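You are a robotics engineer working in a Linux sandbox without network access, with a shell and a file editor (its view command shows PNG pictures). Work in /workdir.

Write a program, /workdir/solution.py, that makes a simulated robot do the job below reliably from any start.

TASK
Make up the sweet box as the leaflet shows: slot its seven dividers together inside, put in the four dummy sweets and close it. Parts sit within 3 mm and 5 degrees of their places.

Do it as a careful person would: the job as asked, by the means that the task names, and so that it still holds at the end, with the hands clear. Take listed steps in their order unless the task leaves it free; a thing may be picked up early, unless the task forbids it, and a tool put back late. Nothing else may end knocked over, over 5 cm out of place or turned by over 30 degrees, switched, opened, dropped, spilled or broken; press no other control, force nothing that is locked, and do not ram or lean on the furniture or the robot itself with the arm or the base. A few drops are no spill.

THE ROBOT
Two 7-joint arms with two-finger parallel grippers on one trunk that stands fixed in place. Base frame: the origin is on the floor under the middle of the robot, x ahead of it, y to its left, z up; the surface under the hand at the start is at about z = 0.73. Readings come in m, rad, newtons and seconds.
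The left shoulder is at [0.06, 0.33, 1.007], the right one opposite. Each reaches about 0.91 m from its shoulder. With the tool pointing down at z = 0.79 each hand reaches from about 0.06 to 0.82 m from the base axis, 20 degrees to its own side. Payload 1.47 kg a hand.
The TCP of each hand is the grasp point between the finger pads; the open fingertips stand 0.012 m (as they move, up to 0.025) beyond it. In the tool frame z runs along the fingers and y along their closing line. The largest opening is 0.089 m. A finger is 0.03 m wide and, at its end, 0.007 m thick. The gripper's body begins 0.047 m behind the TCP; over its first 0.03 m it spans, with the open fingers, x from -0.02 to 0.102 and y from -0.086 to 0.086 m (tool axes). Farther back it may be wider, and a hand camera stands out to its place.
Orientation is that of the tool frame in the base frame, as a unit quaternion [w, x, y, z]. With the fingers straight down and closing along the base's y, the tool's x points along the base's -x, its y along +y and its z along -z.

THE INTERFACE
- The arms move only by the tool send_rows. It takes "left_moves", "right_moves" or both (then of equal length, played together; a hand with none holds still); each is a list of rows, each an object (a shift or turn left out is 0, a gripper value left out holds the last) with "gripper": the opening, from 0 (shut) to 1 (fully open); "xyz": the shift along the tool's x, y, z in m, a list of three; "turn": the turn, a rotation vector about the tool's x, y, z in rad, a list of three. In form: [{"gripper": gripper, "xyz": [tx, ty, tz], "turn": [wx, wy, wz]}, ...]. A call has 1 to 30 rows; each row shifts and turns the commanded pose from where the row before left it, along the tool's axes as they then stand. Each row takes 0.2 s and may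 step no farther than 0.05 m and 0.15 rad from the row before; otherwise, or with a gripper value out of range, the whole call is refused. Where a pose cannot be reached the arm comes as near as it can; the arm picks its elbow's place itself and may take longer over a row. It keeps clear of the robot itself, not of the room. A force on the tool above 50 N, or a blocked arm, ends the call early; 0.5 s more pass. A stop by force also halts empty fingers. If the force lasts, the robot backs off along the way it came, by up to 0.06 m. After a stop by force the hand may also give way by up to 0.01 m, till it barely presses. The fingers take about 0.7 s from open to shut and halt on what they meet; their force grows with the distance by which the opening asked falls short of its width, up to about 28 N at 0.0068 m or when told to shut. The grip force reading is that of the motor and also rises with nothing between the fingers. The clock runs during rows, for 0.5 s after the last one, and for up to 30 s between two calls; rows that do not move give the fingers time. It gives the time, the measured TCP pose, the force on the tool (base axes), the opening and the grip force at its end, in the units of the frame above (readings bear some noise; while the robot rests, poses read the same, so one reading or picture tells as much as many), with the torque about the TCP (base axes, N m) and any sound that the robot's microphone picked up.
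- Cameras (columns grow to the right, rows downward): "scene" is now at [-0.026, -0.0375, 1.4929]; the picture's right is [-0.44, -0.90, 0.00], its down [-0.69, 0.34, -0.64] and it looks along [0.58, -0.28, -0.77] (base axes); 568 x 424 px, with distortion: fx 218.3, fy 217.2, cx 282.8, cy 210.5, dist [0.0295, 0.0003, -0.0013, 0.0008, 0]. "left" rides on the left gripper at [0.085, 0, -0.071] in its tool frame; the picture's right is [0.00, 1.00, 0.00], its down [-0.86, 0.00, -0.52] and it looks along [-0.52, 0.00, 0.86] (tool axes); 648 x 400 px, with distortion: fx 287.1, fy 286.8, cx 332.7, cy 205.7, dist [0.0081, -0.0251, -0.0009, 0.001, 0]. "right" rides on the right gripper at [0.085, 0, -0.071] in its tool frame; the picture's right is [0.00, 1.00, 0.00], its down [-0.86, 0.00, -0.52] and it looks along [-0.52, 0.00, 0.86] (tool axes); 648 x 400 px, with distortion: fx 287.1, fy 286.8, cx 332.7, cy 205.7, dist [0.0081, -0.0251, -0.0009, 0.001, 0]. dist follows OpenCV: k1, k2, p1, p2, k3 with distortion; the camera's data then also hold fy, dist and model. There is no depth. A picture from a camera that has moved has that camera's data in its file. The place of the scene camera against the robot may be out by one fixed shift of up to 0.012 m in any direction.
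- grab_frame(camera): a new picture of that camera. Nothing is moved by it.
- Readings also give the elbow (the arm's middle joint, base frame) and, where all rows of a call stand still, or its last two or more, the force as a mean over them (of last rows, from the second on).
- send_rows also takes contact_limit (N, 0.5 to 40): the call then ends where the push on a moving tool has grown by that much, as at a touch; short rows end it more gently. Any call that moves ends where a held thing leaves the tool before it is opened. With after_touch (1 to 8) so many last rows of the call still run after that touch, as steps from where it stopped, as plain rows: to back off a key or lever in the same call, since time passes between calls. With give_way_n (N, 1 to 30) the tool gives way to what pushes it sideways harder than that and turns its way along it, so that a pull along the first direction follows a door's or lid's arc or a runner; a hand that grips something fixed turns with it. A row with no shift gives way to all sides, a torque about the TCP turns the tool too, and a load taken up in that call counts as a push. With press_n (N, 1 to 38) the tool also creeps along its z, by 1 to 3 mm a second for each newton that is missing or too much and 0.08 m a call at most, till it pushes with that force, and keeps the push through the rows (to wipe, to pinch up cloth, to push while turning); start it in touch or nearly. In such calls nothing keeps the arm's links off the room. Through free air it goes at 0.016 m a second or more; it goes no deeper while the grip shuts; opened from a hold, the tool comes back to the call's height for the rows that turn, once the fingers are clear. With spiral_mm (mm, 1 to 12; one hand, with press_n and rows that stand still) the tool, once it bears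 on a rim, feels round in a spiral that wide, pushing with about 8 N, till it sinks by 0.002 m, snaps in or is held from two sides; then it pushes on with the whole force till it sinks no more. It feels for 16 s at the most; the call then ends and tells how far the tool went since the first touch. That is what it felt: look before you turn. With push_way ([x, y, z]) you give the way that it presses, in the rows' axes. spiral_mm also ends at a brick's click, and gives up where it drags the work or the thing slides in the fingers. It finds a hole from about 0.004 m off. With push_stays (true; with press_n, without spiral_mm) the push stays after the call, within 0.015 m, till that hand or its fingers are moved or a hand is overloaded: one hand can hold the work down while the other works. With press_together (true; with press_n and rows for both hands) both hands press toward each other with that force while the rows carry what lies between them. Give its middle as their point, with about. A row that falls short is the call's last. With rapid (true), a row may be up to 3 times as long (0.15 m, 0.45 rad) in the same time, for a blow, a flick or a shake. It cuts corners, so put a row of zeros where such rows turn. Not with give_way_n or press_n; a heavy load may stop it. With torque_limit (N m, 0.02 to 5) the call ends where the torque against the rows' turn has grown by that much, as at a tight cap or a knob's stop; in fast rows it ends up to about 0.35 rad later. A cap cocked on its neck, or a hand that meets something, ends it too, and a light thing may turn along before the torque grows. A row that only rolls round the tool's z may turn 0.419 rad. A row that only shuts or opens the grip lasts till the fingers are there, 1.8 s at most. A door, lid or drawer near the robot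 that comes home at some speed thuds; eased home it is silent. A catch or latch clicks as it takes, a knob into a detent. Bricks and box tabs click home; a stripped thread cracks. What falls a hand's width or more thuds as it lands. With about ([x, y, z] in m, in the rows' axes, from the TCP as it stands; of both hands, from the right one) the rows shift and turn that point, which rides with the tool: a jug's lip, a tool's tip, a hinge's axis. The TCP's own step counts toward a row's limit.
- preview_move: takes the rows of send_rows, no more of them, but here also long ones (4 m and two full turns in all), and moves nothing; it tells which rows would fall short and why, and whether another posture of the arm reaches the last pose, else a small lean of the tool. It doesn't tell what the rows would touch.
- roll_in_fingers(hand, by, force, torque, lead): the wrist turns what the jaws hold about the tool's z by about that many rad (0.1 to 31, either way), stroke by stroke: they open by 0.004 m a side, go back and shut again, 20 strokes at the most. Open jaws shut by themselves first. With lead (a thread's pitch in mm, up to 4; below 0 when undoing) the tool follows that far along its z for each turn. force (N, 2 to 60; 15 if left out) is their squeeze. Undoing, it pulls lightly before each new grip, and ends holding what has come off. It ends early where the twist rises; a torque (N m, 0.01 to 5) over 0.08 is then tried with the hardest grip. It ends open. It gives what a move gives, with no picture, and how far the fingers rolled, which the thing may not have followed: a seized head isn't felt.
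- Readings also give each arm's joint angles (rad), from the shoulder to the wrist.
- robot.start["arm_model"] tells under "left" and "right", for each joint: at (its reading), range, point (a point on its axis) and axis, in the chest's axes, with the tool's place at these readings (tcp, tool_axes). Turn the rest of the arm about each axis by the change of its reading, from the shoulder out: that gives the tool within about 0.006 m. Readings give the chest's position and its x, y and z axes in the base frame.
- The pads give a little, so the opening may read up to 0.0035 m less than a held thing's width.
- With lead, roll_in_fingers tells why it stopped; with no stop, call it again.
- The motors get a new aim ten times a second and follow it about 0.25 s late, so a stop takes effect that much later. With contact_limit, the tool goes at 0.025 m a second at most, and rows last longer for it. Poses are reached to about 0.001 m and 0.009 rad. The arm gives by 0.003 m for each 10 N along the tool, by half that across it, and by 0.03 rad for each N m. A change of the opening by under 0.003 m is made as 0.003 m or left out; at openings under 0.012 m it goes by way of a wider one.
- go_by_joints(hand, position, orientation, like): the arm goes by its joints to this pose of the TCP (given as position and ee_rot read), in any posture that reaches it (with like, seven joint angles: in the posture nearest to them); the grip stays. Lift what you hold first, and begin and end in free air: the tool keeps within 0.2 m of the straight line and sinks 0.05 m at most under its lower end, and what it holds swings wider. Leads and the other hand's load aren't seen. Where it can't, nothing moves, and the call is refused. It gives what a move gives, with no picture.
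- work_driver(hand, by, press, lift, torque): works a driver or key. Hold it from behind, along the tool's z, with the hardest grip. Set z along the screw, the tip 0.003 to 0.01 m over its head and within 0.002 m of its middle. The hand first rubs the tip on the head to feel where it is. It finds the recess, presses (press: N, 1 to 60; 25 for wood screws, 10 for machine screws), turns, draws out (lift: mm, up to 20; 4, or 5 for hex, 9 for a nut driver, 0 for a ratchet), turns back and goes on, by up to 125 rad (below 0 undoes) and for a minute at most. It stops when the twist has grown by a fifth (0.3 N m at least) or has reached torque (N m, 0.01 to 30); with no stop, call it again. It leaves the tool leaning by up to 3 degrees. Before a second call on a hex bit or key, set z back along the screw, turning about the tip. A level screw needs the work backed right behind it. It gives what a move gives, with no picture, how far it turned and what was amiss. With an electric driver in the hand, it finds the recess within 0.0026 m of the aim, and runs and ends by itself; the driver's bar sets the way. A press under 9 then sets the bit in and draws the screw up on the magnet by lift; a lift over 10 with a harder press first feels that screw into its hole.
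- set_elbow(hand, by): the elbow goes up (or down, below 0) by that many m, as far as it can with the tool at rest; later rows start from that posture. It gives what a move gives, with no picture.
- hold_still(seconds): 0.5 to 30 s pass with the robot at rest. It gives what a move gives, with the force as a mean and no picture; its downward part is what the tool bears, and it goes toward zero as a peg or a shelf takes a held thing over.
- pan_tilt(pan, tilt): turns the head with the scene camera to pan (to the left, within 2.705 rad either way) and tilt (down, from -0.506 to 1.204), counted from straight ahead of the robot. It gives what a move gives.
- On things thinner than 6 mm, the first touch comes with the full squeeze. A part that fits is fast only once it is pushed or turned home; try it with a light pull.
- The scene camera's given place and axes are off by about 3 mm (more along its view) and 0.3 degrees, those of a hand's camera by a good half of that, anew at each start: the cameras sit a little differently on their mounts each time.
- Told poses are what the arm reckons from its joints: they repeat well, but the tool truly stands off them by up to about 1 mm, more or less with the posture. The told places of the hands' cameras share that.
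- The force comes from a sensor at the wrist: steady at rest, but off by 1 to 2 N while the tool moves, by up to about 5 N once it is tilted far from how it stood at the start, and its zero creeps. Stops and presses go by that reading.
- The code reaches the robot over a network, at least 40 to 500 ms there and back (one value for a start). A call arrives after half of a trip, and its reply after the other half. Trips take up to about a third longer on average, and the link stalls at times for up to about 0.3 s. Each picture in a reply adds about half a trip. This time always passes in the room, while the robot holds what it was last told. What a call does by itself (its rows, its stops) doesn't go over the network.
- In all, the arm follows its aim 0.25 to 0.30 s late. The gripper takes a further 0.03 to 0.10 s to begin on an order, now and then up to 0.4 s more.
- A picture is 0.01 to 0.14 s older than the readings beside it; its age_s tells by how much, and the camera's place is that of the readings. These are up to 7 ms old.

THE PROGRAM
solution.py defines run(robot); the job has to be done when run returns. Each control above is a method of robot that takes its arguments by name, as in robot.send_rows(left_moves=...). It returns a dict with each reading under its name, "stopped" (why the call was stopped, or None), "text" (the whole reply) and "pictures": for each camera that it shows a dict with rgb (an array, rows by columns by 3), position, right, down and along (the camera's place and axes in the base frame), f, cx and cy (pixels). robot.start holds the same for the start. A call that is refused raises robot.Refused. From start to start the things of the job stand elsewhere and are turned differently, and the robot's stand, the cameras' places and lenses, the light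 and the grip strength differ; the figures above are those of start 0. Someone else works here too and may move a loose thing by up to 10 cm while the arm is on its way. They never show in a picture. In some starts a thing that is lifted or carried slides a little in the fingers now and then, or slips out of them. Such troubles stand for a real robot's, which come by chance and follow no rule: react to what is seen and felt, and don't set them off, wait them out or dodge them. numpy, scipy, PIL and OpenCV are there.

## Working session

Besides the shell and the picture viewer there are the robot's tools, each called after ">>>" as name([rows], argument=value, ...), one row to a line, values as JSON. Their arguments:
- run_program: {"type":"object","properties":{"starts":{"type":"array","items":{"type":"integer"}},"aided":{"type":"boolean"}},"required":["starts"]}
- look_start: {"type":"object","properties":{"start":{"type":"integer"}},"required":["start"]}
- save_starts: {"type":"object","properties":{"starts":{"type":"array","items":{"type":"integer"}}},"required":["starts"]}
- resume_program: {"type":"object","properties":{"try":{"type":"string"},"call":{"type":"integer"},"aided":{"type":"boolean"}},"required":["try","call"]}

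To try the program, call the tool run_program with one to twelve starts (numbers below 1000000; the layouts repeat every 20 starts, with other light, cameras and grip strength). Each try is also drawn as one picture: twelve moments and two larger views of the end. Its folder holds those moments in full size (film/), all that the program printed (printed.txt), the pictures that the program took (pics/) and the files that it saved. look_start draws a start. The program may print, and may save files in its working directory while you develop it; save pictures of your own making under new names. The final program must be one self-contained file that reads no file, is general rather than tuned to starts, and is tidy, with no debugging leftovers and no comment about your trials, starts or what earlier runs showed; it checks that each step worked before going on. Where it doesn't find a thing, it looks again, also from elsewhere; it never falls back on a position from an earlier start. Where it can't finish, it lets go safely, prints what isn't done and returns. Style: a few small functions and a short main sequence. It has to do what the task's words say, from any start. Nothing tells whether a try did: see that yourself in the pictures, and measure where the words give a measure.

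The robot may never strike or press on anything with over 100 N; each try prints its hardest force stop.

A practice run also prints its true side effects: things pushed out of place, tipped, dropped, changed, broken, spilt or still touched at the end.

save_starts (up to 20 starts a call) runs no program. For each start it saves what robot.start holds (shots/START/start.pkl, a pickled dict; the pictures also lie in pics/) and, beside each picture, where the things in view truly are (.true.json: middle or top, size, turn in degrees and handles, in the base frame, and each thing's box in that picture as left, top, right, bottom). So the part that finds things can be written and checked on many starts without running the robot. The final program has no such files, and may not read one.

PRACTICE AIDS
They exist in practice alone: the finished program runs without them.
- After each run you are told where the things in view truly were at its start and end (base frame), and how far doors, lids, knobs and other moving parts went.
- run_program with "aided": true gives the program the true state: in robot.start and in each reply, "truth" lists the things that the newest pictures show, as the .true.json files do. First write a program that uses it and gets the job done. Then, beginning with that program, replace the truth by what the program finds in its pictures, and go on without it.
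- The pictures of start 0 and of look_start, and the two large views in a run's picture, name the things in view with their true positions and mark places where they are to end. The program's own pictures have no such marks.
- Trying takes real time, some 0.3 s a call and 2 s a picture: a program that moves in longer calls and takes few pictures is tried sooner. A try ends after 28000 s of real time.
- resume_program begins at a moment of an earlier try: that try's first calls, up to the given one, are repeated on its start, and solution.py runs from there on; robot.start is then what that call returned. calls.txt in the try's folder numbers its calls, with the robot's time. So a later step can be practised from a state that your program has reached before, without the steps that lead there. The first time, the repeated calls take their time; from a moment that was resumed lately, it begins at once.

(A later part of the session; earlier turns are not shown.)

View /workdir/view/ra.png

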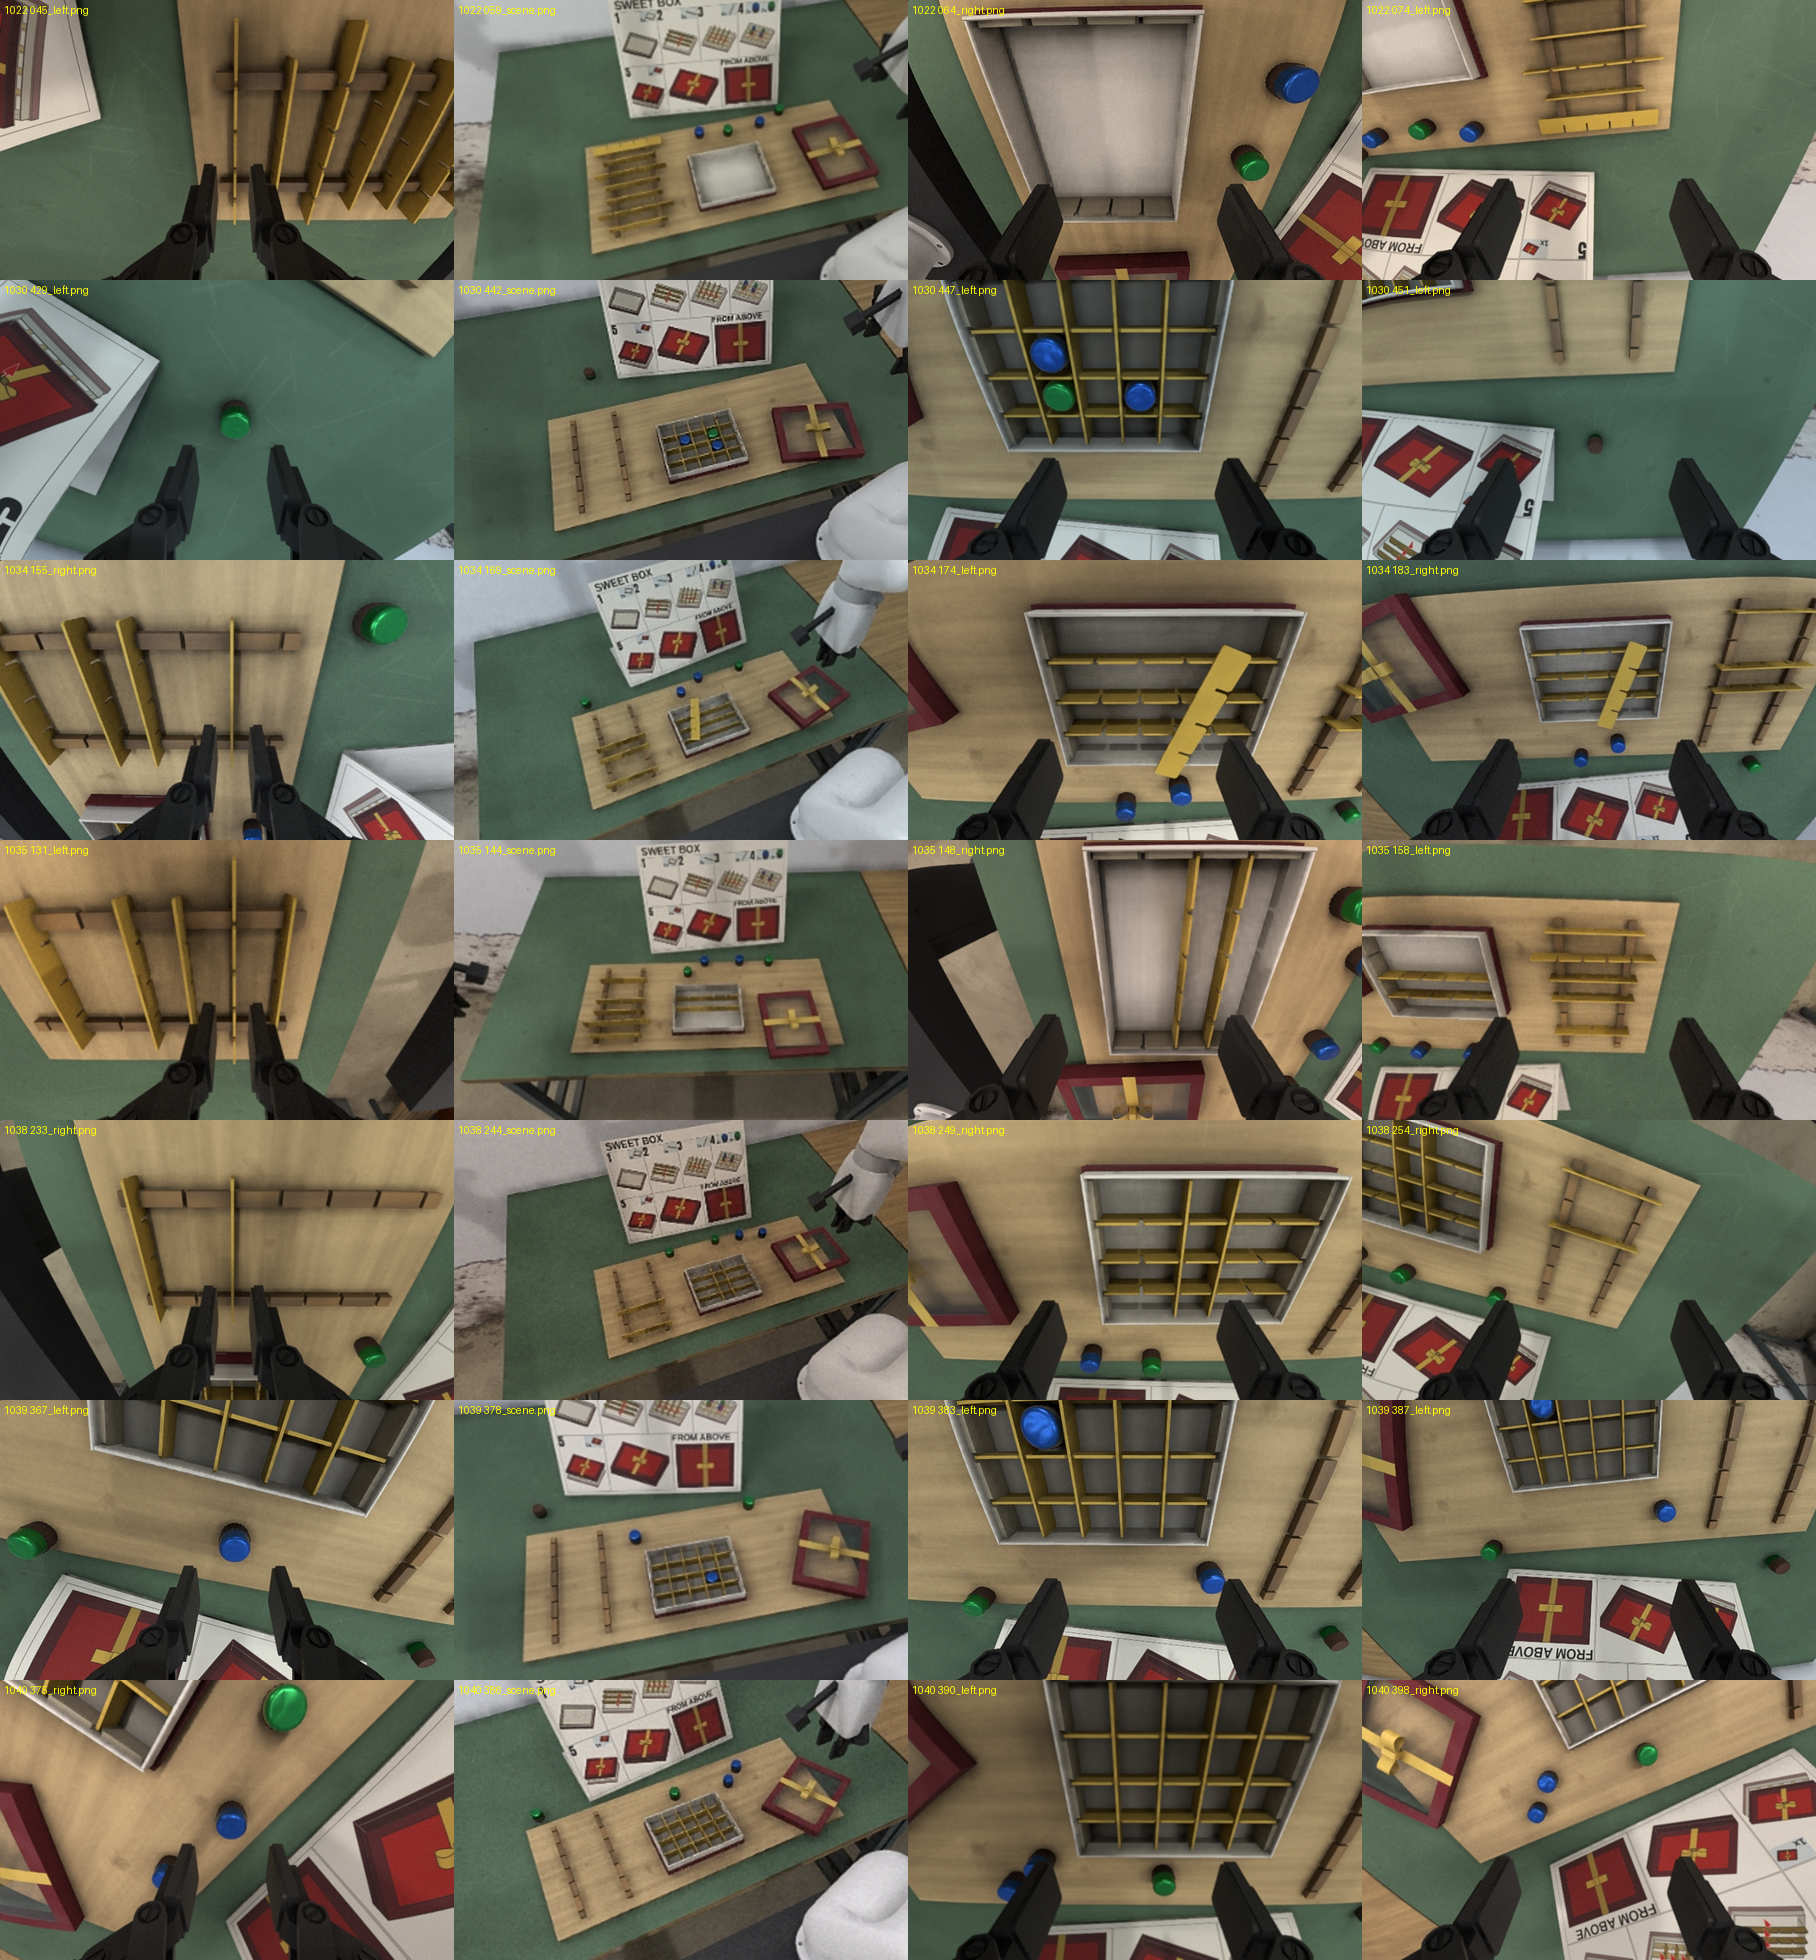

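View /workdir/runs/049_start1040/film.png

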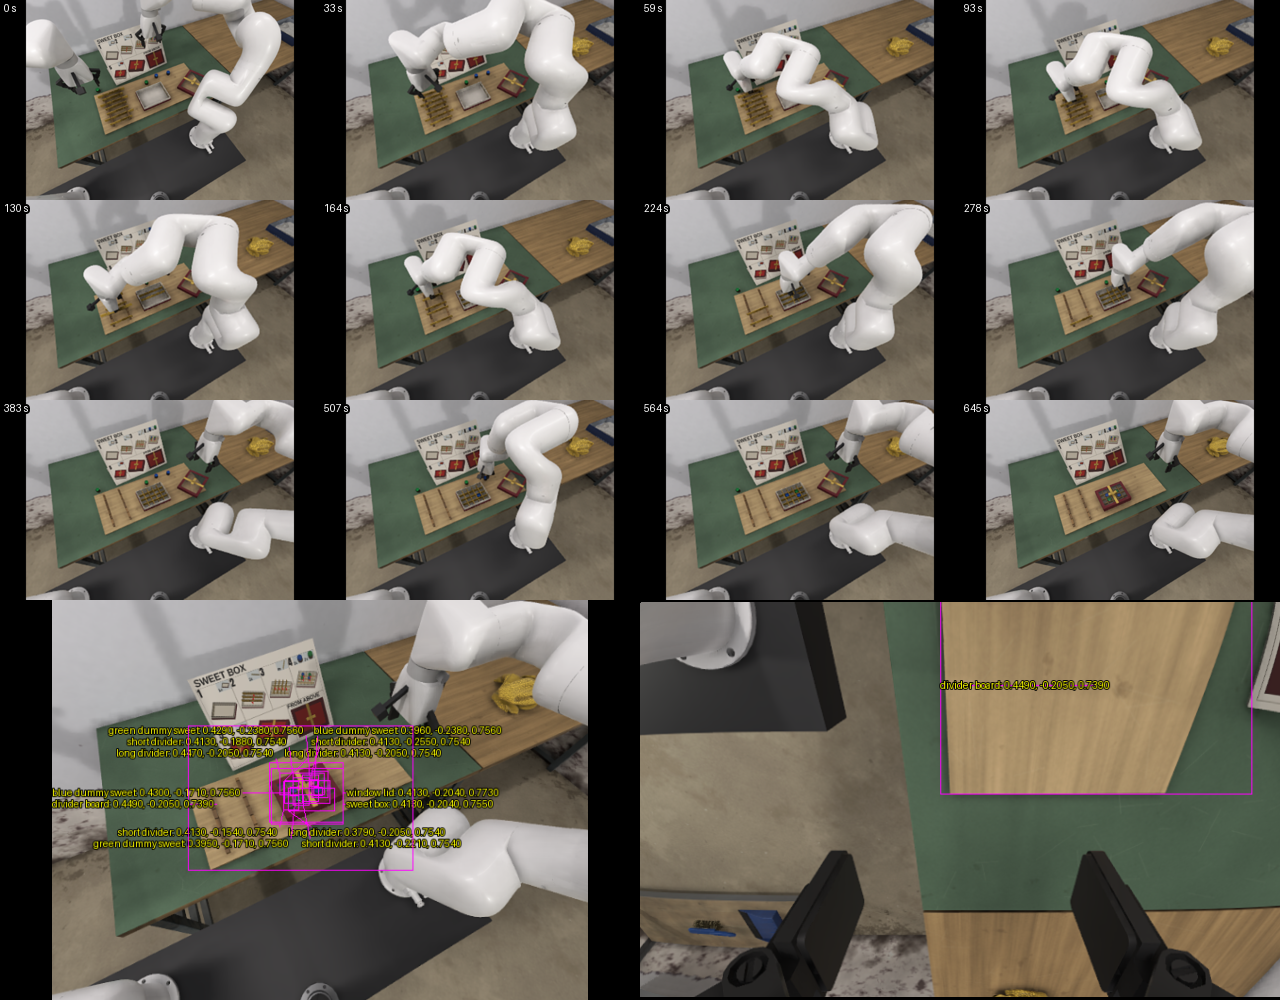

